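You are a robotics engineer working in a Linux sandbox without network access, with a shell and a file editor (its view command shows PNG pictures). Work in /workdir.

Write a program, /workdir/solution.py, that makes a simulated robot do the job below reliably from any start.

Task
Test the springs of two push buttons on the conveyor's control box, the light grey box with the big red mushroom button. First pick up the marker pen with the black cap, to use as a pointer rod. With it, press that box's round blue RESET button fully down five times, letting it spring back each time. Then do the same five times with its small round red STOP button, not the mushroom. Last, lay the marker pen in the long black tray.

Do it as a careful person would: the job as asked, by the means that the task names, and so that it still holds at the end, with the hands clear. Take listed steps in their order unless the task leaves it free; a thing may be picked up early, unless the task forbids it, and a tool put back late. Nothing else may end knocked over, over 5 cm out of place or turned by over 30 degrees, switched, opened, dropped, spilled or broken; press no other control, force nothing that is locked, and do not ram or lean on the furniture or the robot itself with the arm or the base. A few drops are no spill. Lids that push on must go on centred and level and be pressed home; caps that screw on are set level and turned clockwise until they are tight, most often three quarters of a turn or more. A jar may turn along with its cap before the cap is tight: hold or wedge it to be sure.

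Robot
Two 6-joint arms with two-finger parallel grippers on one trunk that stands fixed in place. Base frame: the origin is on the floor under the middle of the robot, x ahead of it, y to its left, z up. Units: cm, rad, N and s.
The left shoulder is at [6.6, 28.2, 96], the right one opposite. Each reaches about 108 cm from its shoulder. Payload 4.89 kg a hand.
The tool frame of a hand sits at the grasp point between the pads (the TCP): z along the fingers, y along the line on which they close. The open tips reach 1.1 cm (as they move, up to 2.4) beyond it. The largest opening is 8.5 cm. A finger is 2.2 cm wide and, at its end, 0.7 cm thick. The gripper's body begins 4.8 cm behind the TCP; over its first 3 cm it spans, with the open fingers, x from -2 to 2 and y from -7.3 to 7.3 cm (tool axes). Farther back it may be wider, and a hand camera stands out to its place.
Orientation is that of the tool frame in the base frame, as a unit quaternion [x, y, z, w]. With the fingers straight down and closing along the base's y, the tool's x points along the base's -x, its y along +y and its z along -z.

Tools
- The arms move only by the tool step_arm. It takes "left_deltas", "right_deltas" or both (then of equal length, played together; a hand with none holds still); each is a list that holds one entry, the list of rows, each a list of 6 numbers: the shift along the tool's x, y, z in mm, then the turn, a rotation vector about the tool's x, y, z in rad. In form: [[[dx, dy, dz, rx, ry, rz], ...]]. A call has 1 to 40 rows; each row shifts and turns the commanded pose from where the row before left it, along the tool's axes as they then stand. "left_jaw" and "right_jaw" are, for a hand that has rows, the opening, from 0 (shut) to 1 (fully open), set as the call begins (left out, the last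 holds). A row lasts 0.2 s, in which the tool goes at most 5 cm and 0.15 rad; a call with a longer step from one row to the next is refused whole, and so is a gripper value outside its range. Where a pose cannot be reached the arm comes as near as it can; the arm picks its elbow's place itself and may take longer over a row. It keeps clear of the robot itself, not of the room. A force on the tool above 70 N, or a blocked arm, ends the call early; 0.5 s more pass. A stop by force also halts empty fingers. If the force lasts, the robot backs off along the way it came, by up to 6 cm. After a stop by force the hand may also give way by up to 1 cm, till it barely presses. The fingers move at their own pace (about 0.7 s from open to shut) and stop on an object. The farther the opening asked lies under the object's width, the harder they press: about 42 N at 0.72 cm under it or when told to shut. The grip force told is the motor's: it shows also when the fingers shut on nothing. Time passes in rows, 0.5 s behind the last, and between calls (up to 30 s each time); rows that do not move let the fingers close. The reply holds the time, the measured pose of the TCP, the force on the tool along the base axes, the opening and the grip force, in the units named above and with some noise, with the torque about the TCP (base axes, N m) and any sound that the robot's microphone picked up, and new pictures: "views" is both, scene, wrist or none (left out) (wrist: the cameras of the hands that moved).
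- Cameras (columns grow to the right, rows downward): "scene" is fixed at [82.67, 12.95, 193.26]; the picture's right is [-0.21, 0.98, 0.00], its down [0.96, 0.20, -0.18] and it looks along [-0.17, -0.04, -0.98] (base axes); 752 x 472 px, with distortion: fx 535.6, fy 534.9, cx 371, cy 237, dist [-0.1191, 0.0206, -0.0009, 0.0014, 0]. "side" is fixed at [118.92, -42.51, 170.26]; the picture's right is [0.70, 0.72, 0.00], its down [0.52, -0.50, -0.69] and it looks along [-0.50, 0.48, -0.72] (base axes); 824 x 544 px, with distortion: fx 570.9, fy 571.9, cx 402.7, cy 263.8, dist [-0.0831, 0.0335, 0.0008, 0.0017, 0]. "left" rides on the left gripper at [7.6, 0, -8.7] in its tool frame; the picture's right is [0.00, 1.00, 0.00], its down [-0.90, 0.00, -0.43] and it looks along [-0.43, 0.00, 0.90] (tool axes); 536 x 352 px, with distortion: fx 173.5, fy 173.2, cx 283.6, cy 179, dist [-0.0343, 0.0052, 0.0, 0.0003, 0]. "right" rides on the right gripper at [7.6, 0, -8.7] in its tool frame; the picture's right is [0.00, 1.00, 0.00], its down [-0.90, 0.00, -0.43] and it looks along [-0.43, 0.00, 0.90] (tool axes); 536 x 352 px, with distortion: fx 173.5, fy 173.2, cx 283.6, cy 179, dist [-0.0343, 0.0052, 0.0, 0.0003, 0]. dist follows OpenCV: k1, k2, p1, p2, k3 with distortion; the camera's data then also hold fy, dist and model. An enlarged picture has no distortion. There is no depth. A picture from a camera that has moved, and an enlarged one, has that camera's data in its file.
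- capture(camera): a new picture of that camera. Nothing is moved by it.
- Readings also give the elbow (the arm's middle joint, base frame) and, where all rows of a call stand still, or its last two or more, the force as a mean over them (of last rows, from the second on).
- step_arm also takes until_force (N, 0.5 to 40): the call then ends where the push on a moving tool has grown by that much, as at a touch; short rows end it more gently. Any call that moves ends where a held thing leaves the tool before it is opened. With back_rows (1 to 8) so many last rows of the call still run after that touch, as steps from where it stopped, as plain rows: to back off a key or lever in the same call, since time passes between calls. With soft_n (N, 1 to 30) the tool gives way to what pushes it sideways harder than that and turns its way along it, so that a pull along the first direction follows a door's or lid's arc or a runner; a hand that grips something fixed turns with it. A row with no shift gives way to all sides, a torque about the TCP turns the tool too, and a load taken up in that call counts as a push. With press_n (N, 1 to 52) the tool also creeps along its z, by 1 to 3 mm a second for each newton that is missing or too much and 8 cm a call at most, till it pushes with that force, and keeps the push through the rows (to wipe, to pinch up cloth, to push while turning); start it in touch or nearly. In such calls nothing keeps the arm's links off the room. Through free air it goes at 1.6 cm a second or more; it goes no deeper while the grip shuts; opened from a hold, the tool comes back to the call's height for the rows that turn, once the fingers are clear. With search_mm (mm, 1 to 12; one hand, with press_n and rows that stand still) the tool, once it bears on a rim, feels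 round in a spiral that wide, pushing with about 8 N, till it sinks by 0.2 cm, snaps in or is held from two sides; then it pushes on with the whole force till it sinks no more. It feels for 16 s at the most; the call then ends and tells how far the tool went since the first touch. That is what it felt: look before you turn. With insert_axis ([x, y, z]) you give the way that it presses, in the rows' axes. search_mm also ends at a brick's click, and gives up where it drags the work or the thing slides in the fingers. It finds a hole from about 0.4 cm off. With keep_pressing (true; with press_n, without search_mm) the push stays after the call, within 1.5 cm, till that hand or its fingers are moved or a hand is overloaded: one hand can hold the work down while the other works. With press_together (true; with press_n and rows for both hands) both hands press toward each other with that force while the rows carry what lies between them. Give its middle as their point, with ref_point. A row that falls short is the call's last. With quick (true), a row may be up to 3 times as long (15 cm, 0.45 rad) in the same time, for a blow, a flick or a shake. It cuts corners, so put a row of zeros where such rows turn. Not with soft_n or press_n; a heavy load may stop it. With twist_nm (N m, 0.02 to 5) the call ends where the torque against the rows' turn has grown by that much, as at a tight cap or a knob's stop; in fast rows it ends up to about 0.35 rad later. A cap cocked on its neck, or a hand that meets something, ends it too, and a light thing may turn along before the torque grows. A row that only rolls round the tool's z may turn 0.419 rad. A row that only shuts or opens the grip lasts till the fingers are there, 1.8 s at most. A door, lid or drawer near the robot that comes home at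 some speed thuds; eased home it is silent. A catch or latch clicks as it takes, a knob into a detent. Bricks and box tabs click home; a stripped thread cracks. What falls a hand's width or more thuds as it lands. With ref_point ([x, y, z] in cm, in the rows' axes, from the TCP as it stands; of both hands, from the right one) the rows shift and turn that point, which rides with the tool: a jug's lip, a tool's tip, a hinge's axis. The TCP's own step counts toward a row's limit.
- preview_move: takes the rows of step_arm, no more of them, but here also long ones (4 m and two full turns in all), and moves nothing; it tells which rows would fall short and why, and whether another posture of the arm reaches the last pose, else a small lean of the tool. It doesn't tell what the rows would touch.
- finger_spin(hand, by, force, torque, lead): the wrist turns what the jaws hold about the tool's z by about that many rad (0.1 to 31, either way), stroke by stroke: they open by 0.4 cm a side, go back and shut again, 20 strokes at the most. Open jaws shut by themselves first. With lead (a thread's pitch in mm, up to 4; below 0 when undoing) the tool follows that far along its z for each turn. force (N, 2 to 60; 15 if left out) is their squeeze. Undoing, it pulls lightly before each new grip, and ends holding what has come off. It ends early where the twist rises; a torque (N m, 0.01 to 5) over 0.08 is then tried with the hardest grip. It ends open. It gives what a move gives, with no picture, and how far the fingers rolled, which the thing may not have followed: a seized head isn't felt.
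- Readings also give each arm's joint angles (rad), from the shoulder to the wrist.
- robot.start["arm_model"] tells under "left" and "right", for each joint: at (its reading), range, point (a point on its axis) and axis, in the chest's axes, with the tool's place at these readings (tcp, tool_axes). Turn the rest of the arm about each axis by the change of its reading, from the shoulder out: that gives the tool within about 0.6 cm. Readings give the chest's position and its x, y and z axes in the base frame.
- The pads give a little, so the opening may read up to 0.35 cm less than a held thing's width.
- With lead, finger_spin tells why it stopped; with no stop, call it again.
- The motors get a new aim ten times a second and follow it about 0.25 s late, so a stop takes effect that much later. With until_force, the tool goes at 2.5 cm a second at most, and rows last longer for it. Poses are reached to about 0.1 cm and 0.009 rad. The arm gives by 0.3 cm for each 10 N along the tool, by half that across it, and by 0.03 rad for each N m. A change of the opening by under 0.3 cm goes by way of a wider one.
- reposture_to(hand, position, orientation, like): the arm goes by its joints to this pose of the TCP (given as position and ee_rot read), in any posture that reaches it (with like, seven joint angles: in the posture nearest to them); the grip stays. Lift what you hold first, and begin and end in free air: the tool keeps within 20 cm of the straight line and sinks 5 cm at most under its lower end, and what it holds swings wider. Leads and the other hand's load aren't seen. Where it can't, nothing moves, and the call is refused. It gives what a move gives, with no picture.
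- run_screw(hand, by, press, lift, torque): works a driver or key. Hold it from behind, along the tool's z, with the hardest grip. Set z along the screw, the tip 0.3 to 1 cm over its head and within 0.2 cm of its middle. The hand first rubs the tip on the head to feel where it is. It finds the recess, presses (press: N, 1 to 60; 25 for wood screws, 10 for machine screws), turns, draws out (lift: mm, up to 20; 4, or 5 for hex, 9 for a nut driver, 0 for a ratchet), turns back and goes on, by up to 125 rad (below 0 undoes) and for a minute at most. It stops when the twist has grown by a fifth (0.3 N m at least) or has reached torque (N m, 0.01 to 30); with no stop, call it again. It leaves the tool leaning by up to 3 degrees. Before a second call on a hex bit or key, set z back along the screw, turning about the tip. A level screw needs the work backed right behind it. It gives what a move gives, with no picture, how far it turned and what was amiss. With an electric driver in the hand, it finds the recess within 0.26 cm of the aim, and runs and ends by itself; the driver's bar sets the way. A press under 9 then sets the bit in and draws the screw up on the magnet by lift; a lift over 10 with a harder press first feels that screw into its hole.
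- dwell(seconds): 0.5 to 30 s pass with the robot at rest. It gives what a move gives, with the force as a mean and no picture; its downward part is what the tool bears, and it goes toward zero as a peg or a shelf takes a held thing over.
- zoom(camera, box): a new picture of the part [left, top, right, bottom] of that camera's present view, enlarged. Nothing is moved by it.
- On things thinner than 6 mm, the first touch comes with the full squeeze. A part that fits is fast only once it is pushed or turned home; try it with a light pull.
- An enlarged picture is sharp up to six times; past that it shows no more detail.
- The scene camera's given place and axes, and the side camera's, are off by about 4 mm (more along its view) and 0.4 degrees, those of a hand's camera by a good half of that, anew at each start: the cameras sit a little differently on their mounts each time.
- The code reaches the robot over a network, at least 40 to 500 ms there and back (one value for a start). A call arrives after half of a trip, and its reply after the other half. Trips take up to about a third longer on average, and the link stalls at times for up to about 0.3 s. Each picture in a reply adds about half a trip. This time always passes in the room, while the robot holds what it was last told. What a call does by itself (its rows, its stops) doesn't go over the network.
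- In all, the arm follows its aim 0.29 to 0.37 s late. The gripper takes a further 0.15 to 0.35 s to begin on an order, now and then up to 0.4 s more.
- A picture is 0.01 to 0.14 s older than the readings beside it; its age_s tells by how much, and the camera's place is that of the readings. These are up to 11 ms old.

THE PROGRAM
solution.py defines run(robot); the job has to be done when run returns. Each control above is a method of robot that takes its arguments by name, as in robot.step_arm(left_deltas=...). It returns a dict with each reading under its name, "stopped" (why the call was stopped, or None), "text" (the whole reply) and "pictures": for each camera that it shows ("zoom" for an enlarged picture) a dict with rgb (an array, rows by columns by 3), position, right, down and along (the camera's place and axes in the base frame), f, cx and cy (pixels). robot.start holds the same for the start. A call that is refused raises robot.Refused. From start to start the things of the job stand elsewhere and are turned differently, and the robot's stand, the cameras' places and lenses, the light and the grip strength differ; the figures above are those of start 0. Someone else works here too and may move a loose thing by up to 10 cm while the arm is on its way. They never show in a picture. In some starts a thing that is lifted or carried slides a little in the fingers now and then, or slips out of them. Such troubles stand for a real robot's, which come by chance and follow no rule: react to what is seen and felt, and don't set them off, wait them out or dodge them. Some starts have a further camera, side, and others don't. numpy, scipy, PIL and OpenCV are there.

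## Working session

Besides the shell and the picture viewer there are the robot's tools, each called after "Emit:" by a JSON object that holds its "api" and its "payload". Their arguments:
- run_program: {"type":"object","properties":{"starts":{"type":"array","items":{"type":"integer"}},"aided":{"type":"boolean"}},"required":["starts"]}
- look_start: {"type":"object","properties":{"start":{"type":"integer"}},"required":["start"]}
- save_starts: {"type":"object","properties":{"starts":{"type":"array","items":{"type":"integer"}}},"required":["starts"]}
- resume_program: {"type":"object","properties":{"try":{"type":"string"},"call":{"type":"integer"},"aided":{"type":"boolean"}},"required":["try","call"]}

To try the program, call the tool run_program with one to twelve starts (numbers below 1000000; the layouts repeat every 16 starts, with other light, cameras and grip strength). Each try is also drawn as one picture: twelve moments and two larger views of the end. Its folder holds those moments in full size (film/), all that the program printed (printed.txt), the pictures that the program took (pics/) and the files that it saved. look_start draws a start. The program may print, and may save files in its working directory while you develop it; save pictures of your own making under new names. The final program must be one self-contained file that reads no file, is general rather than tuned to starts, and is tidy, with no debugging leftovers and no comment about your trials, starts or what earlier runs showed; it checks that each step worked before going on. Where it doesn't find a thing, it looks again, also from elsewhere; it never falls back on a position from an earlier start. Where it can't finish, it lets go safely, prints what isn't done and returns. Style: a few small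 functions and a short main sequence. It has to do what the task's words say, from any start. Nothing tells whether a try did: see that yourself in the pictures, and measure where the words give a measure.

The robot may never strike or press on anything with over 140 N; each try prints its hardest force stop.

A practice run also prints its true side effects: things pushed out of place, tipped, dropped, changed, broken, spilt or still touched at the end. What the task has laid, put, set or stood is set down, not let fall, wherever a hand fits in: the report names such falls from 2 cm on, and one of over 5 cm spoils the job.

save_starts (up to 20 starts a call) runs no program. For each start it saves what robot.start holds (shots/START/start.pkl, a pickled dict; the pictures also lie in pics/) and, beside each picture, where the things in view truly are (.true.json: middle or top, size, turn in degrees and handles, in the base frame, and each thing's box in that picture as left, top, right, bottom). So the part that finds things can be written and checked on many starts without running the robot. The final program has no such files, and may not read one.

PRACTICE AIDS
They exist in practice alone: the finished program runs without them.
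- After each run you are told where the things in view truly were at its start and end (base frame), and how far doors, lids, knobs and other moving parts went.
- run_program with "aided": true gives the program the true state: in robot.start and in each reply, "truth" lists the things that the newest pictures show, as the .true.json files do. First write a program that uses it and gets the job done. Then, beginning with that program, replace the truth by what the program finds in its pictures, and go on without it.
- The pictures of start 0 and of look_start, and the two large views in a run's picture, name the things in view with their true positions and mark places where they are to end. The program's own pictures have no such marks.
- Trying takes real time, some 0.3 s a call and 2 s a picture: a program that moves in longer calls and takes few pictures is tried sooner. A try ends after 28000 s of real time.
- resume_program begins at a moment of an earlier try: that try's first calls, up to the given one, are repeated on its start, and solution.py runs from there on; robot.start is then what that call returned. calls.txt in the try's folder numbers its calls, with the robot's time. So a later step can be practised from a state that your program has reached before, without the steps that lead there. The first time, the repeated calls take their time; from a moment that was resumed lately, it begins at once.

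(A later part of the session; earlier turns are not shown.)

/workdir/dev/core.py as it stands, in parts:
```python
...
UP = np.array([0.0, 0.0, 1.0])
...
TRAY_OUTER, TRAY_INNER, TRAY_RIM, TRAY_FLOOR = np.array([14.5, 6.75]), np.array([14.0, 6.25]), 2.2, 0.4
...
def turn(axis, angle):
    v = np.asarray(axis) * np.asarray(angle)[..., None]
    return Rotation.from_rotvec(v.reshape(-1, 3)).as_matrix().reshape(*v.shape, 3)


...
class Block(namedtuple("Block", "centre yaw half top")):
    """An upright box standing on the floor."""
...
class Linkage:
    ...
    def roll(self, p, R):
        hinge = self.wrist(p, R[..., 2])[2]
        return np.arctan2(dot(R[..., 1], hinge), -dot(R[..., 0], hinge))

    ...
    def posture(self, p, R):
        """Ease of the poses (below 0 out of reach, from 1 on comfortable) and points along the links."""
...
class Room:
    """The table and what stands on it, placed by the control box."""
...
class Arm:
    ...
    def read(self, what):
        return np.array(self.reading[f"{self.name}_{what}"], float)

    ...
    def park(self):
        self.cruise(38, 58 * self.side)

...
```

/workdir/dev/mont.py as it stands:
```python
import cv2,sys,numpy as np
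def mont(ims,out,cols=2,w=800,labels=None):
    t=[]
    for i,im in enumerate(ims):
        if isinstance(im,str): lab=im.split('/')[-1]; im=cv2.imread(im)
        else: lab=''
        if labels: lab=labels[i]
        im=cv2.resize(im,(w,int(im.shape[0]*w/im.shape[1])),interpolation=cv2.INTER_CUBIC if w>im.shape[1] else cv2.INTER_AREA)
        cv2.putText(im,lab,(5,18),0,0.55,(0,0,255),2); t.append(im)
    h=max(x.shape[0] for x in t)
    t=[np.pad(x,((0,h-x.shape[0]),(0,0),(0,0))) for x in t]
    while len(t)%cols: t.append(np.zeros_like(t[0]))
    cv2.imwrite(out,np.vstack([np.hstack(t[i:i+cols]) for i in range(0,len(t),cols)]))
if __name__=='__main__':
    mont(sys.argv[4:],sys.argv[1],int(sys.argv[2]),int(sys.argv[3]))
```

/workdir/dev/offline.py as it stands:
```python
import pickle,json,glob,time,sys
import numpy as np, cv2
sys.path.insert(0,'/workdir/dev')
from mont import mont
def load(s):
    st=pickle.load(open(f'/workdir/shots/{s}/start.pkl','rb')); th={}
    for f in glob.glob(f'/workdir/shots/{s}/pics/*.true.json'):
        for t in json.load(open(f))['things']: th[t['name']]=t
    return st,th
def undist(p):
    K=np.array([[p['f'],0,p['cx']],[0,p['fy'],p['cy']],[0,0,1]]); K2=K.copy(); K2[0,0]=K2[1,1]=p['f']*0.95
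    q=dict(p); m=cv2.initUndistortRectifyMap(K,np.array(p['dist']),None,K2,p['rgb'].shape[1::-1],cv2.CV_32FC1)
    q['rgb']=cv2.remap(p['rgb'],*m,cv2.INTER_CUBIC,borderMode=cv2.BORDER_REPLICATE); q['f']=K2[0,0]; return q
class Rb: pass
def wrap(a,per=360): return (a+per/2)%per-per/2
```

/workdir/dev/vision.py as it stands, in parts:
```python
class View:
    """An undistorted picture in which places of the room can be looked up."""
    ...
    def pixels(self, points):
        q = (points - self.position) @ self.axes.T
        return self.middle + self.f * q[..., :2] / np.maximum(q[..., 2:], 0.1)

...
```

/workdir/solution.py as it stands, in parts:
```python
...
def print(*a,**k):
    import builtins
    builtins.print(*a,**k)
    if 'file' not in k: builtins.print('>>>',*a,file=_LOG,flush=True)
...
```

```bash
cd /workdir && cut -c1-210 runs/010_start0/log.txt | head -90
```

```text
#3 see_box scene 0.82 err [0.24, 0.61, 1.5] yaw -0.4 at [84.24, 16.61, 81.5] (0.8s)
#5 see_box left 0.90 err [-0.02, 0.12, 0.06] yaw -0.2 at [83.98, 16.12, 80.06] (0.6s)
#7 see_tray scene 0.67 err [-0.46, -0.05, 0.06] 0.5 at [83.5, -20.0, 80.1] 128 (2.7s)
#8 see_pen scene 0.69 err [-0.07, 0.27, 0.06] -1.1 pitch -0.0 true [66.4, 18.2, 80.9] 38.0 0 at [66.3, 18.5, 81.0] [0.8, 0.6, -0.0] (2.3s)
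  #9 t=35.6 left 28 {'left_jaw': 0.47058823529411764} p=[65.51, 17.82, 89.43] F=[-0.4, 0.5, -0.3] w=4.01   [66.4, 18.2, 80.9] 
#10 see_pen left 0.72 err [-0.01, 0.06, 0.07] -0.8 pitch 0.0 true [66.4, 18.2, 80.9] 38.0 0 at [66.4, 18.3, 81.0] [0.8, 0.6, 0.0] (0.9s)
  #13 t=45.3 left 27 {'until_force': 4} p=[65.86, 17.76, 82.42] F=[0.7, 0.8, 1.4] w=4.01  stopped in row 27 (left hand): the force on the tool changed [66.4, 18.2, 80.9] 
  #15 t=48.6 left 4 {'left_jaw': 0.0} p=[65.74, 17.74, 82.62] F=[0.1, 0.2, 0.4] w=1.68   [66.5, 18.1, 80.9] 
#16 see_grip left 0.35 err along 0.03 back -0.09 y -0.17 tilt est 1.2 true 0 yaw 37.0 | slide 0.13 lean 38.5 end 1 (0.4s)
  #18 t=55.8 left 33 {} p=[77.59, 17.02, 100.33] F=[0.3, -0.1, -0.1] w=0.01 thud stopped in row 21 (left hand): the held thing left the tool; [64.8, 13.1, 80.8] 
>>> Trying again: the pen slipped out of the fingers
#20 see_tray scene 0.67 err [-0.45, -0.07, 0.06] 0.5 at [83.5, -20.0, 80.1] 127 (2.9s)
#21 see_pen scene 0.64 err [0.08, 0.26, 0.16] -0.1 pitch 0.0 true [64.8, 13.1, 80.8] 123.0 145 at [64.9, 13.4, 81.0] [-0.54, 0.84, 0.0] (2.6s)
  #22 t=76.3 left 24 {'left_jaw': 0.47058823529411764} p=[65.34, 12.7, 89.8] F=[-0.8, -0.4, -0.2] w=3.99   [64.8, 13.1, 80.8] 
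#23 see_pen left 0.72 err [0.29, 0.09, 0.18] -0.3 pitch -0.0 true [64.8, 13.1, 80.8] 123.0 145 at [65.1, 13.2, 81.0] [-0.54, 0.84, -0.0] (1.5s)
  #26 t=86.7 left 27 {'until_force': 4} p=[65.46, 12.49, 82.41] F=[0.4, -0.1, 0.5] w=3.99  stopped in row 27 (left hand): the force on the tool changed [64.8, 13.1, 80.8] 
  #28 t=90.0 left 4 {'left_jaw': 0.0} p=[65.49, 12.4, 82.63] F=[-0.4, -0.8, -0.5] w=1.68   [64.9, 13.2, 80.8] 
#29 see_grip left 0.36 err along -0.09 back 0.05 y 0.07 tilt est 1.4 true 143 yaw 123.0 | slide 0.18 lean 38.1 end 1 (0.4s)
#33 see_grip left 0.39 err along -0.08 back 0.19 y 0.05 tilt est 89.0 true 89 yaw 0.0 | slide 0.14 lean 39.0 end 1 (0.4s)
#35 see_grip left 0.35 err along -0.14 back 0.18 y 0.05 tilt est 89.9 true 90 yaw -146.0 | slide 0.15 lean 39.0 end 1 (0.4s)
  #36 t=103.3 left 5 {'press_n': 9} p=[89.24, 16.07, 94.69] F=[-1.0, -0.5, 7.9] w=1.68 click  [91.3, 15.9, 93.7] [0.4, -0.0]
#39 see_grip left 0.37 err along -0.07 back 0.13 y 0.15 tilt est 89.5 true 90 yaw 160.0 | slide 0.12 lean 39.5 end 1 (0.3s)
  #40 t=108.0 left 5 {'press_n': 9} p=[89.29, 16.03, 94.71] F=[-0.8, -0.1, 5.9] w=1.68 click  [91.4, 15.9, 93.7] [0.4, -0.0]
  #41 t=109.8 left 5 {'press_n': 9} p=[89.3, 16.03, 94.7] F=[-0.6, 0.7, 8.5] w=1.68   [91.4, 15.9, 93.7] [0.4, -0.0]
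#45 see_grip left 0.39 err along 0.01 back 0.07 y 0.11 tilt est 88.5 true 91 yaw 167.0 | slide 0.19 lean 38.0 end 1 (0.4s)
  #46 t=115.6 left 5 {'press_n': 9} p=[89.21, 16.0, 94.69] F=[-0.8, -0.7, 7.0] w=1.68 click  [91.3, 15.9, 93.7] [0.4, -0.0]
#51 see_grip left 0.37 err along -0.07 back 0.07 y 0.11 tilt est 89.6 true 90 yaw 0.0 | slide 0.21 lean 38.4 end 1 (0.4s)
  #52 t=122.4 left 5 {'press_n': 9} p=[89.13, 16.1, 94.67] F=[-0.4, -1.1, 7.6] w=1.68 click  [91.2, 16.0, 93.8] [0.4, -0.0]
#55 see_grip left 0.37 err along -0.06 back -0.09 y 0.09 tilt est 89.9 true 90 yaw -62.0 | slide 0.20 lean 38.3 end 1 (0.4s)
  #56 t=127.1 left 5 {'press_n': 9} p=[89.12, 16.1, 94.67] F=[-1.4, 1.2, 6.0] w=1.68 click  [91.2, 16.0, 93.7] [0.4, -0.0]
  #57 t=129.0 left 5 {'press_n': 9} p=[89.15, 16.1, 94.66] F=[-1.9, 0.0, 7.9] w=1.68   [91.2, 16.0, 93.7] [0.4, -0.0]
#64 see_grip left 0.41 err along -0.13 back -0.00 y 0.09 tilt est 89.1 true 90 yaw -104.0 | slide 0.38 lean 37.2 end 1 (0.4s)
#67 see_grip left 0.41 err along -0.10 back -0.08 y 0.12 tilt est 89.9 true 89 yaw -7.0 | slide 0.42 lean 37.3 end 1 (0.5s)
  #68 t=142.4 left 5 {'press_n': 9} p=[81.83, 16.14, 94.88] F=[-0.3, -0.5, 8.5] w=1.68 click  [83.9, 16.0, 93.8] [-0.0, 0.4]
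#71 see_grip left 0.41 err along -0.10 back -0.06 y 0.03 tilt est 89.5 true 90 yaw 6.0 | slide 0.37 lean 37.2 end 1 (0.5s)
  #72 t=147.3 left 5 {'press_n': 9} p=[81.8, 16.16, 94.9] F=[0.0, 1.1, 7.7] w=1.68 click  [83.9, 16.1, 93.8] [-0.0, 0.4]
#76 see_grip left 0.40 err along -0.05 back -0.04 y 0.12 tilt est 89.5 true 90 yaw -16.0 | slide 0.43 lean 37.1 end 1 (0.4s)
  #77 t=153.1 left 5 {'press_n': 9} p=[81.87, 16.11, 94.88] F=[-0.8, -0.7, 7.6] w=1.68 click  [84.0, 16.0, 93.7] [-0.0, 0.4]
#82 see_grip left 0.41 err along -0.06 back -0.04 y 0.11 tilt est 88.9 true 90 yaw -29.0 | slide 0.37 lean 36.1 end 1 (0.4s)
  #83 t=161.8 left 5 {'press_n': 9} p=[81.76, 16.1, 94.87] F=[-1.1, 0.2, 8.7] w=1.68 click  [83.9, 16.0, 93.7] [-0.0, 0.4]
#88 see_grip left 0.43 err along -0.06 back -0.03 y 0.05 tilt est 89.8 true 89 yaw -5.0 | slide 0.46 lean 36.4 end 1 (0.6s)
  #89 t=168.9 left 5 {'press_n': 9} p=[81.82, 16.06, 94.86] F=[-0.1, -0.5, 9.3] w=1.68 click  [83.9, 16.0, 93.8] [-0.0, 0.4]
#95 see_tray left 0.53 err [10.7, -1.63, 0.06] -88.9 at [94.7, -21.5, 80.1] 38 (1.4s)
>>> Trying again: the tray cannot be reached with this grip
  #98 t=190.3 left 34 {'until_force': 3} p=[70.53, -18.59, 84.75] F=[0.5, -0.1, -0.7] w=1.68  stopped in row 11 (left hand): the force on the tool changed [69.6, -20.3, 82.3] 
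  #99 t=192.4 left 4 {'left_jaw': 0.32941176470588235} p=[70.53, -18.59, 84.76] F=[0.4, 0.0, -0.3] w=2.82   [69.1, -20.1, 82.0] 
#103 see_tray scene 0.41 err [10.66, -1.46, 0.06] 88.9 at [94.7, -21.4, 80.1] 36 (4.3s)
#105 see_pen scene 0.63 err [-0.19, 0.08, -1.04] -0.8 pitch 0.0 true [69.1, -20.1, 82.0] -120.0 169 at [68.9, -20.0, 81.0] [-0.51, -0.86, 0.0] (3.6s)
  #106 t=221.1 right 24 {'right_jaw': 0.47058823529411764} p=[69.3, -19.3, 89.72] F=[-0.3, 0.2, 0.5] w=4.05   [69.1, -20.1, 82.0] 
#107 see_pen right 0.54 err [-0.11, 0.13, -0.08] -0.1 pitch -7.2 true [69.1, -20.1, 82.0] -120.0 169 at [69.0, -20.0, 81.9] [-0.5, -0.86, -0.13] (1.5s)
  #110 t=231.8 right 27 {'until_force': 4} p=[69.28, -19.3, 82.81] F=[-0.3, -0.5, 0.2] w=4.05   [69.1, -20.1, 82.0] 
  #111 t=234.1 right 4 {'right_jaw': 0.0} p=[69.28, -19.3, 82.8] F=[-0.1, 0.9, -0.6] w=1.7   [69.0, -20.0, 82.0] 
#112 see_grip right 0.37 err along 0.19 back -1.05 y 0.10 tilt est 3.6 true 169 yaw -120.0 | slide 0.36 lean 36.3 end 1 (0.4s)
>>> Trying again: the tray cannot be reached with this grip
  #116 t=246.2 right 34 {'until_force': 3} p=[69.72, -18.9, 82.62] F=[-0.2, -0.5, 0.3] w=1.7  stopped in row 23 (right hand): the force on the tool change [70.0, -19.7, 81.7] 
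  #117 t=248.3 right 4 {'right_jaw': 0.32941176470588235} p=[69.63, -18.93, 82.59] F=[-1.0, -0.1, -0.4] w=2.78   [69.9, -19.7, 80.9] 
#120 see_tray scene 0.63 err [-0.47, -0.04, 0.06] 0.5 at [83.5, -19.9, 80.1] 128 (3.2s)
#121 see_pen scene 0.61 err [-0.09, 0.22, 0.06] -0.3 pitch 0.0 true [69.9, -19.7, 80.9] -81.0 179 at [69.8, -19.5, 81.0] [0.15, -0.99, 0.0] (4.0s)
  #122 t=274.8 left 34 {'left_jaw': 0.47058823529411764} p=[69.74, -18.65, 89.33] F=[0.5, -0.9, 0.8] w=4.01   [69.9, -19.7, 80.9] 
#123 see_pen left 0.69 err [-0.02, 0.09, 0.06] 0.5 pitch -0.0 true [69.9, -19.7, 80.9] -81.0 179 at [69.9, -19.6, 81.0] [0.16, -0.99, -0.0] (0.9s)
  #126 t=284.5 left 27 {'until_force': 4} p=[69.66, -18.58, 82.43] F=[-0.1, 0.4, 0.7] w=4.01  stopped in row 27 (left hand): the force on the tool changed [69.9, -19.7, 80.9] 
  #128 t=287.8 left 4 {'left_jaw': 0.0} p=[69.76, -18.55, 82.57] F=[1.0, 0.2, 0.7] w=1.71   [70.1, -19.7, 80.9] 
#129 see_grip left 0.33 err along -0.06 back -0.06 y 0.14 tilt est 2.1 true 177 yaw -80.0 | slide 0.40 lean 37.8 end 1 (0.6s)
#132 see_tray left 0.53 err [10.29, -1.16, 0.06] -88.8 at [94.3, -21.1, 80.1] 38 (1.0s)
>>> Trying again: the tray cannot be reached with this grip
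  #135 t=302.6 left 34 {'until_force': 3} p=[70.2, -19.11, 84.53] F=[0.6, 0.6, 0.1] w=1.71  stopped in row 11 (left hand): the force on the tool changed [69.8, -20.1, 82.8] 
  #136 t=304.7 left 4 {'left_jaw': 0.32941176470588235} p=[70.15, -19.12, 84.55] F=[-0.2, 0.2, -0.4] w=2.84   [69.7, -19.9, 82.1] 
#140 see_tray scene 0.42 err [10.8, -1.66, 0.06] 88.3 at [94.8, -21.6, 80.1] 35 (2.5s)
#142 see_pen scene 0.64 err [-0.3, 0.05, -1.14] -0.9 pitch 0.0 true [69.7, -19.9, 82.1] -118.0 168 at [69.4, -19.9, 81.0] [-0.48, -0.88, 0.0] (2.6s)
  #143 t=330.6 right 24 {'right_jaw': 0.47058823529411764} p=[69.62, -19.05, 89.69] F=[1.2, -0.1, -0.6] w=4.01   [69.7, -19.9, 82.1] 
#144 see_pen right 0.53 err [-0.21, 0.14, -0.2] -0.0 pitch -7.4 true [69.7, -19.9, 82.1] -118.0 168 at [69.5, -19.8, 81.9] [-0.47, -0.88, -0.13] (1.0s)
  #146 t=339.5 right 27 {'until_force': 4} p=[69.94, -19.39, 82.68] F=[0.5, -0.3, -0.2] w=4.01   [69.7, -19.9, 82.1] 
  #147 t=341.6 right 4 {'right_jaw': 0.0} p=[69.94, -19.39, 82.69] F=[0.2, 1.3, -0.1] w=1.68   [69.8, -19.9, 82.1] 
#148 see_grip right 0.38 err along 0.22 back -1.24 y 0.12 tilt est 3.0 true 169 yaw -118.0 | slide 0.16 lean 35.5 end 1 (0.5s)
>>> Trying again: the tray cannot be reached with this grip
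  #152 t=353.6 right 34 {'until_force': 3} p=[69.89, -18.97, 82.61] F=[0.3, 0.5, 1.0] w=1.68  stopped in row 23 (right hand): the force on the tool change [70.1, -19.5, 82.0] 
  #153 t=355.7 right 4 {'right_jaw': 0.32941176470588235} p=[69.89, -18.97, 82.61] F=[-0.2, -0.8, -0.4] w=2.79   [70.1, -19.5, 80.9] 
#156 see_tray scene 0.66 err [-0.48, -0.0, 0.06] 0.8 at [83.5, -19.9, 80.1] 128 (4.3s)
#157 see_pen scene 0.63 err [-0.08, 0.26, 0.06] -0.7 pitch 0.0 true [70.1, -19.5, 80.9] -80.0 179 at [70.0, -19.2, 81.0] [0.16, -0.99, 0.0] (2.6s)
  #158 t=381.8 left 34 {'left_jaw': 0.47058823529411764} p=[69.89, -18.46, 89.54] F=[0.0, 0.8, 0.5] w=4.06   [70.1, -19.5, 80.9] 
#159 see_pen left 0.69 err [-0.05, 0.11, 0.06] -0.3 pitch 0.0 true [70.1, -19.5, 80.9] -80.0 179 at [70.1, -19.4, 81.0] [0.17, -0.99, 0.0] (1.4s)
  #162 t=392.1 left 27 {'until_force': 4} p=[69.77, -18.57, 82.44] F=[1.3, -0.2, 0.4] w=4.06  stopped in row 27 (left hand): the force on the tool changed [70.1, -19.5, 80.9] 
  #164 t=395.4 left 4 {'left_jaw': 0.0} p=[69.84, -18.45, 82.64] F=[1.2, 0.4, 0.2] w=1.69   [70.1, -19.5, 80.9] 
#165 see_grip left 0.33 err along -0.08 back -0.01 y 0.08 tilt est 1.9 true 179 yaw -80.0 | slide 0.28 lean 37.7 end 1 (0.7s)
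#168 see_tray left 0.52 err [10.43, -1.21, 0.06] -89.2 at [94.4, -21.1, 80.1] 38 (1.3s)
>>> Trying again: the tray cannot be reached with this grip
  #171 t=410.4 left 34 {'until_force': 3} p=[70.32, -19.02, 84.71] F=[0.2, 0.0, 0.4] w=1.69  stopped in row 9 (left hand): the force on the tool changed  [69.9, -20.0, 82.9] 
  #172 t=412.4 left 4 {'left_jaw': 0.32941176470588235} p=[70.32, -19.02, 84.71] F=[-0.4, -0.4, 1.0] w=2.85   [69.8, -20.1, 82.1] 
#176 see_tray scene 0.42 err [10.64, -1.46, 0.06] 89.0 at [94.6, -21.4, 80.1] 36 (3.9s)
#178 see_pen scene 0.62 err [-0.25, 0.08, -1.14] -0.1 pitch 0.0 true [69.8, -20.1, 82.1] -119.0 169 at [69.5, -20.0, 81.0] [-0.49, -0.87, 0.0] (3.7s)
```

```bash
cd /workdir && cat > dev/replay.py <<'E'
exec(open('/workdir/dev/offline.py').read())
for f in ('core','plan','vision','job'): exec(open(f'/workdir/dev/{f}.py').read())
def rec(run): return pickle.load(open(f'/workdir/runs/{run}/S.pkl','rb'))
def mkview(d):
    v=View(d['pic']); v.position=np.array(d.get('pos',v.position)); return v
def mkroom(a):
    r=Room(np.array(a['origin']),a['yaw']); r.tray=a['tray'] and Block(*a['tray']); return r
def draw_tray(im,v,b,col):
    P=b.centre+np.array([[1,1,0],[1,-1,0],[-1,-1,0],[-1,1,0]])*[*TRAY_OUTER,0]@turn(UP,b.yaw).T+TRAY_RIM*UP
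    cv2.polylines(im,[v.pixels(P).round().astype(np.int32)],True,col,1,cv2.LINE_AA)
def true_tray(t): return Block(np.array(t['top'])-[0,0,.4],np.radians(t['yaw']),TRAY_OUTER,TRAY_RIM)
def bgr(d): return d['pic']['rgb'][...,::-1].copy()
E
python - <<'E'
exec(open('dev/replay.py').read())
ims=[]
for d in rec('010_start0'):
    if d['n'] in (95,103):
        v=mkview(d); im=bgr(d); draw_tray(im,v,true_tray(d['truth']['black parts tray']),(0,255,0))
        draw_tray(im,v,Block(np.array([94.7,-21.5,80.1]),np.radians(37),TRAY_OUTER,TRAY_RIM),(0,0,255)); ims.append(im)
mont(ims,'/tmp/m.png',2,750)
E
```

```text
(no output)
```

View /tmp/m.png

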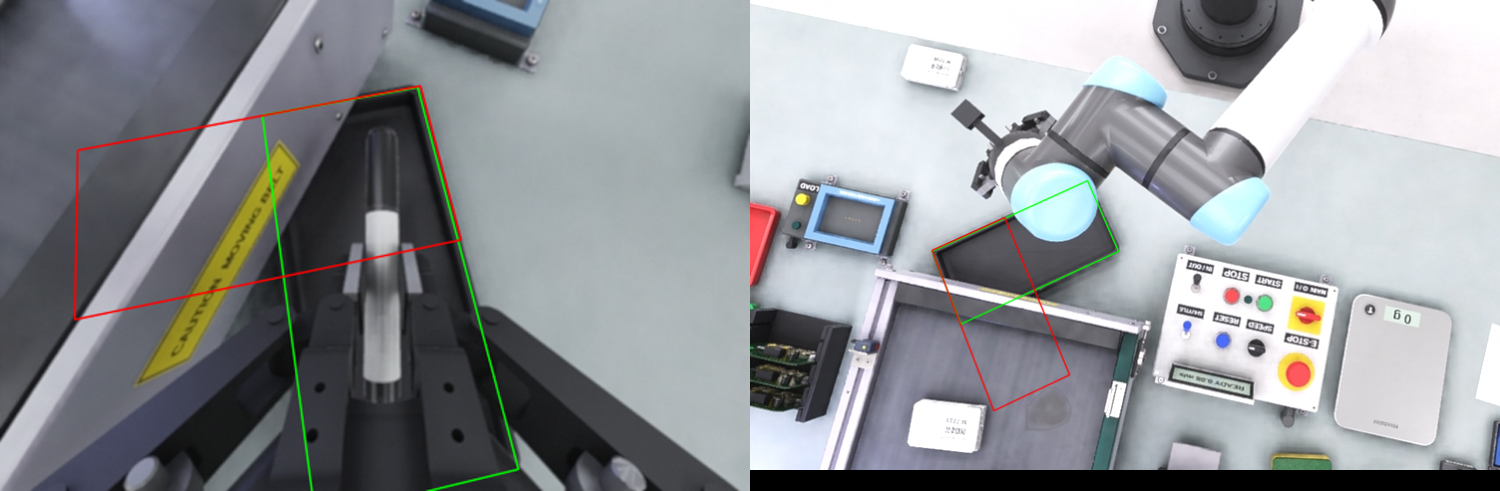

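```bash
cd /workdir && sed -n '94,108p' runs/010_start0/calls.txt | cut -c1-260; tail -32 runs/010_start0/log.txt | cut -c1-200; ls runs/010_start0/film
```

```text
94 180.5 s step_arm
95 180.7 s zoom
96 183.4 s step_arm
97 187.3 s step_arm
98 190.3 s step_arm
99 192.4 s step_arm
100 194.0 s step_arm
101 196.3 s step_arm
102 197.3 s step_arm
103 197.7 s zoom
104 208.9 s step_arm
105 209.2 s zoom
106 221.1 s step_arm
107 221.3 s zoom
108 224.5 s step_arm
  #153 t=355.7 right 4 {'right_jaw': 0.32941176470588235} p=[69.89, -18.97, 82.61] F=[-0.2, -0.8, -0.4] w=2.79   [70.1, -19.5, 80.9] 
#156 see_tray scene 0.66 err [-0.48, -0.0, 0.06] 0.8 at [83.5, -19.9, 80.1] 128 (4.3s)
#157 see_pen scene 0.63 err [-0.08, 0.26, 0.06] -0.7 pitch 0.0 true [70.1, -19.5, 80.9] -80.0 179 at [70.0, -19.2, 81.0] [0.16, -0.99, 0.0] (2.6s)
  #158 t=381.8 left 34 {'left_jaw': 0.47058823529411764} p=[69.89, -18.46, 89.54] F=[0.0, 0.8, 0.5] w=4.06   [70.1, -19.5, 80.9] 
#159 see_pen left 0.69 err [-0.05, 0.11, 0.06] -0.3 pitch 0.0 true [70.1, -19.5, 80.9] -80.0 179 at [70.1, -19.4, 81.0] [0.17, -0.99, 0.0] (1.4s)
  #162 t=392.1 left 27 {'until_force': 4} p=[69.77, -18.57, 82.44] F=[1.3, -0.2, 0.4] w=4.06  stopped in row 27 (left hand): the force on the tool changed [70.1, -19.5, 80.9] 
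  #164 t=395.4 left 4 {'left_jaw': 0.0} p=[69.84, -18.45, 82.64] F=[1.2, 0.4, 0.2] w=1.69   [70.1, -19.5, 80.9] 
#165 see_grip left 0.33 err along -0.08 back -0.01 y 0.08 tilt est 1.9 true 179 yaw -80.0 | slide 0.28 lean 37.7 end 1 (0.7s)
#168 see_tray left 0.52 err [10.43, -1.21, 0.06] -89.2 at [94.4, -21.1, 80.1] 38 (1.3s)
>>> Trying again: the tray cannot be reached with this grip
  #171 t=410.4 left 34 {'until_force': 3} p=[70.32, -19.02, 84.71] F=[0.2, 0.0, 0.4] w=1.69  stopped in row 9 (left hand): the force on the tool changed  [69.9, -20.0, 82.9] 
  #172 t=412.4 left 4 {'left_jaw': 0.32941176470588235} p=[70.32, -19.02, 84.71] F=[-0.4, -0.4, 1.0] w=2.85   [69.8, -20.1, 82.1] 
#176 see_tray scene 0.42 err [10.64, -1.46, 0.06] 89.0 at [94.6, -21.4, 80.1] 36 (3.9s)
#178 see_pen scene 0.62 err [-0.25, 0.08, -1.14] -0.1 pitch 0.0 true [69.8, -20.1, 82.1] -119.0 169 at [69.5, -20.0, 81.0] [-0.49, -0.87, 0.0] (3.7s)
  #179 t=441.3 right 24 {'right_jaw': 0.47058823529411764} p=[70.05, -19.43, 89.65] F=[0.6, -0.3, 0.3] w=4.01   [69.8, -20.1, 82.1] 
#180 see_pen right 0.54 err [-0.16, 0.15, -0.23] 0.7 pitch -7.5 true [69.8, -20.1, 82.1] -119.0 169 at [69.6, -20.0, 81.9] [-0.47, -0.87, -0.13] (0.9s)
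  #183 t=451.2 right 27 {'until_force': 4} p=[69.81, -19.56, 82.94] F=[0.3, 0.0, 0.7] w=4.01   [69.8, -20.1, 82.1] 
  #184 t=453.4 right 4 {'right_jaw': 0.0} p=[69.81, -19.56, 82.95] F=[0.0, 0.0, 0.3] w=1.65   [69.7, -20.0, 82.0] 
#185 see_grip right 0.35 err along 0.21 back -0.90 y 0.11 tilt est 4.7 true 169 yaw -119.0 | slide 0.07 lean 37.4 end 1 (0.6s)
>>> Trying again: the tray cannot be reached with this grip
  #189 t=463.7 right 34 {'until_force': 3} p=[69.88, -19.27, 83.57] F=[-0.3, 0.4, 0.6] w=1.65  stopped in row 17 (right hand): the force on the tool change [69.9, -19.8, 82.6] 
  #190 t=465.8 right 4 {'right_jaw': 0.32941176470588235} p=[69.88, -19.27, 83.57] F=[1.1, 0.3, 0.1] w=2.83   [69.4, -19.5, 82.0] 
#193 see_tray scene 0.66 err [-0.45, -0.05, 0.06] 0.5 at [83.6, -19.9, 80.1] 127 (3.2s)
#194 see_pen scene 0.60 err [29.6, 35.15, 5.96] -178.1 pitch -0.0 true [68.6, -19.6, 81.0] -93.0 126 at [98.2, 15.6, 87.0] [0.02, 1.0, -0.0] (3.9s)
>>> Trying again: the pen lies where no hand can take it
#195 see_tray scene 0.66 err [-0.41, -0.09, 0.06] 0.5 at [83.6, -20.0, 80.1] 127 (2.8s)
#196 see_pen scene 0.61 err [29.58, 35.41, 5.96] 4.6 pitch -0.0 true [68.6, -19.6, 81.0] -93.0 126 at [98.2, 15.8, 87.0] [0.03, -1.0, -0.0] (3.1s)
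>>> Trying again: the pen lies where no hand can take it
#197 see_tray scene 0.66 err [-0.41, -0.09, 0.06] 0.5 at [83.6, -20.0, 80.1] 127 (4.1s)
#198 see_pen scene 0.61 err [29.58, 35.41, 5.96] 4.6 pitch 0.0 true [68.6, -19.6, 81.0] -93.0 126 at [98.2, 15.8, 87.0] [0.03, -1.0, 0.0] (3.7s)
>>> Trying again: the pen lies where no hand can take it
>>> Not done: presses left []; the pen was not seen to lie in the tray.
00_0s.png
01_21s.png
02_62s.png
03_92s.png
04_117s.png
05_139s.png
06_181s.png
07_221s.png
08_290s.png
09_348s.png
10_441s.png
11_497s.png
```

```bash
cd /workdir/dev && cat core.py > ../solution.py && cat >> ../solution.py <<'E'
def run(robot):
    a=Arm(robot,'left'); print(a.pose, a.read('joint angles'))
    f=a.follow
    def g(ps,Rs,**k):
        print(len(ps), a.linkage.posture(ps,Rs)[0].round(1), a.linkage.roll(ps,Rs).round(1)); r=f(ps,Rs,**k); print(a.reading['text'][:900]); return r
    a.follow=g
    a.park()
E
```

```text
(no output)
```

Emit:
{"api": "resume_program", "payload": {"try": "runs/010_start0", "call": 100}}

```text
start 0: the program ran to its end; ended at 191 s after 1 calls; force stops 0; side effects: none; picture: runs/011_start0/film.png
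truly, at the start (base frame, cm): marker pen middle [66.4, 18.2, 80.9], turned 38.0 degrees; reset button middle [91.2, 16.0, 86.8], slid to -0.0 (shut 0.0, open 0.4); belt stop button middle [84.0, 16.0, 86.8], slid to -0.0 (shut 0.0, open 0.4); black parts tray top [84.0, -19.9, 80.4], turned 127.0 degrees
truly, at the end (base frame, cm): marker pen middle [62.5, 11.3, 80.8], turned 164.0 degrees; reset button middle [91.2, 16.0, 86.8], slid to -0.0 (shut 0.0, open 0.4); belt stop button middle [84.0, 16.0, 86.8], slid to -0.0 (shut 0.0, open 0.4); black parts tray top [84.0, -19.9, 80.4], turned 127.0 degrees; parts tray middle [84.0, -19.9, 81.1], turned 127.0 degrees; belt direction switch middle [82.8, 10.0, 88.6], turned to -25.0 degrees (shut -25.0, open 25.0); shuttle switch middle [90.3, 10.0, 88.6], turned to -25.0 degrees (shut -25.0, open 25.0); radio module middle [55.4, -45.0, 81.5], turned -90.0 degrees; radio module middle [111.5, -22.0, 91.5], turned -84.0 degrees
truly, parts that move: reset button slides from 0 (shut) to 4 (open) mm: -0 at the start, -0 to -0 on the way, -0 at the end; belt stop button slides from 0 (shut) to 4 (open) mm: -0 at the start, -0 to -0 on the way, -0 at the end; belt start button slides from 0 (shut) to 4 (open) mm: -0 at the start, -0 to -0 on the way, -0 at the end; belt direction switch turns from -25 (shut) to 25 (open) degrees: -25 at the start, -25 to -25 on the way, -25 at the end; main switch turns from 0 (shut) to 90 (open) degrees: 90 at the start, 90 to 90 on the way, 90 at the end; belt speed dial turns from 0 (shut) to 180 (open) degrees: 90 at the start, 90 to 90 on the way, 90 at the end; shuttle switch turns from -25 (shut) to 25 (open) degrees: -25 at the start, -25 to -25 on the way, -25 at the end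; emergency stop button slides from 0 (shut) to 8 (open) mm: 0 at the start, 0 to 0 on the way, 0 at the end
(array([ 70.22, -18.47,  88.6 ]), array([[-0.40093596, -0.86662928, -0.29699167],
       [-0.69476944,  0.49895077, -0.51801887],
       [ 0.59711454, -0.00135165, -0.80215485]])) [0.435 1.044 0.    0.75  1.731 0.934 1.463]
36 [ 1.1  1.   0.8  0.6  0.4  0.2 -0.1 -0.3  0.2  0.7  1.1  1.5  2.   2.4
  2.8  3.2  3.4  3.6  3.5  3.4  3.3  3.2  3.1  3.   2.9  2.8  2.8  2.7
  2.7  2.6  2.6  2.5  2.5  2.5  2.5  2.5] [-1.5 -1.5 -1.5 -1.5 -1.5 -1.5 -1.5 -1.5 -1.4 -1.3 -1.2 -1.1 -1.  -1.
 -0.9 -0.8 -0.7 -0.6 -0.6 -0.5 -0.4 -0.3 -0.2 -0.1 -0.1  0.   0.1  0.2
  0.3  0.4  0.4  0.5  0.6  0.7  0.8  0.8]
clock: 190.4
left_position: [70.43, -18.53, 108.19]
left_ee_rot: [-0.475, 0.822, -0.16, -0.271]
left_force: [-0.6, 0.1, 0.0]
left_moment: [0.0, -0.02, 0.0]
left_gripper_width: 2.79
left_finger_force: 0.1
left_joint angles: [0.435, 1.155, 0.0, 0.023, 1.119, 0.934, 1.464]
left_elbow: [41.03, 25.02, 113.23]
left hand out of reach, approached as far as the arm can: row 8 (row 8: joint 3 at its end (1 is at the shoulder); short by 1.9 cm and 0.0 rad)
right_position: [38.1, -58.05, 118.06]
right_ee_rot: [0.0, 1.0, 0.0, 0.002]
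right_force: [0.7, -0.3, 0.3]
right_moment: [-0.01, 0.0, 0.02]
right_gripper_width: 8.55
right_finger_force: 0.1
right_joint angles: [-0.848, -0.372, 0.0, 1.772, 1.403, 1.569, -0.848]
right_elbow: [-3.71, -29.86, 135.81]
left joints allow a turn about the tool's z of: [4.363, -1.571]
chest position: [-0.0, -0.01, 96.0]
chest axes: [[1.0, 0.0, 0.0], [0.0, 1.0, -0.0001], [0
```

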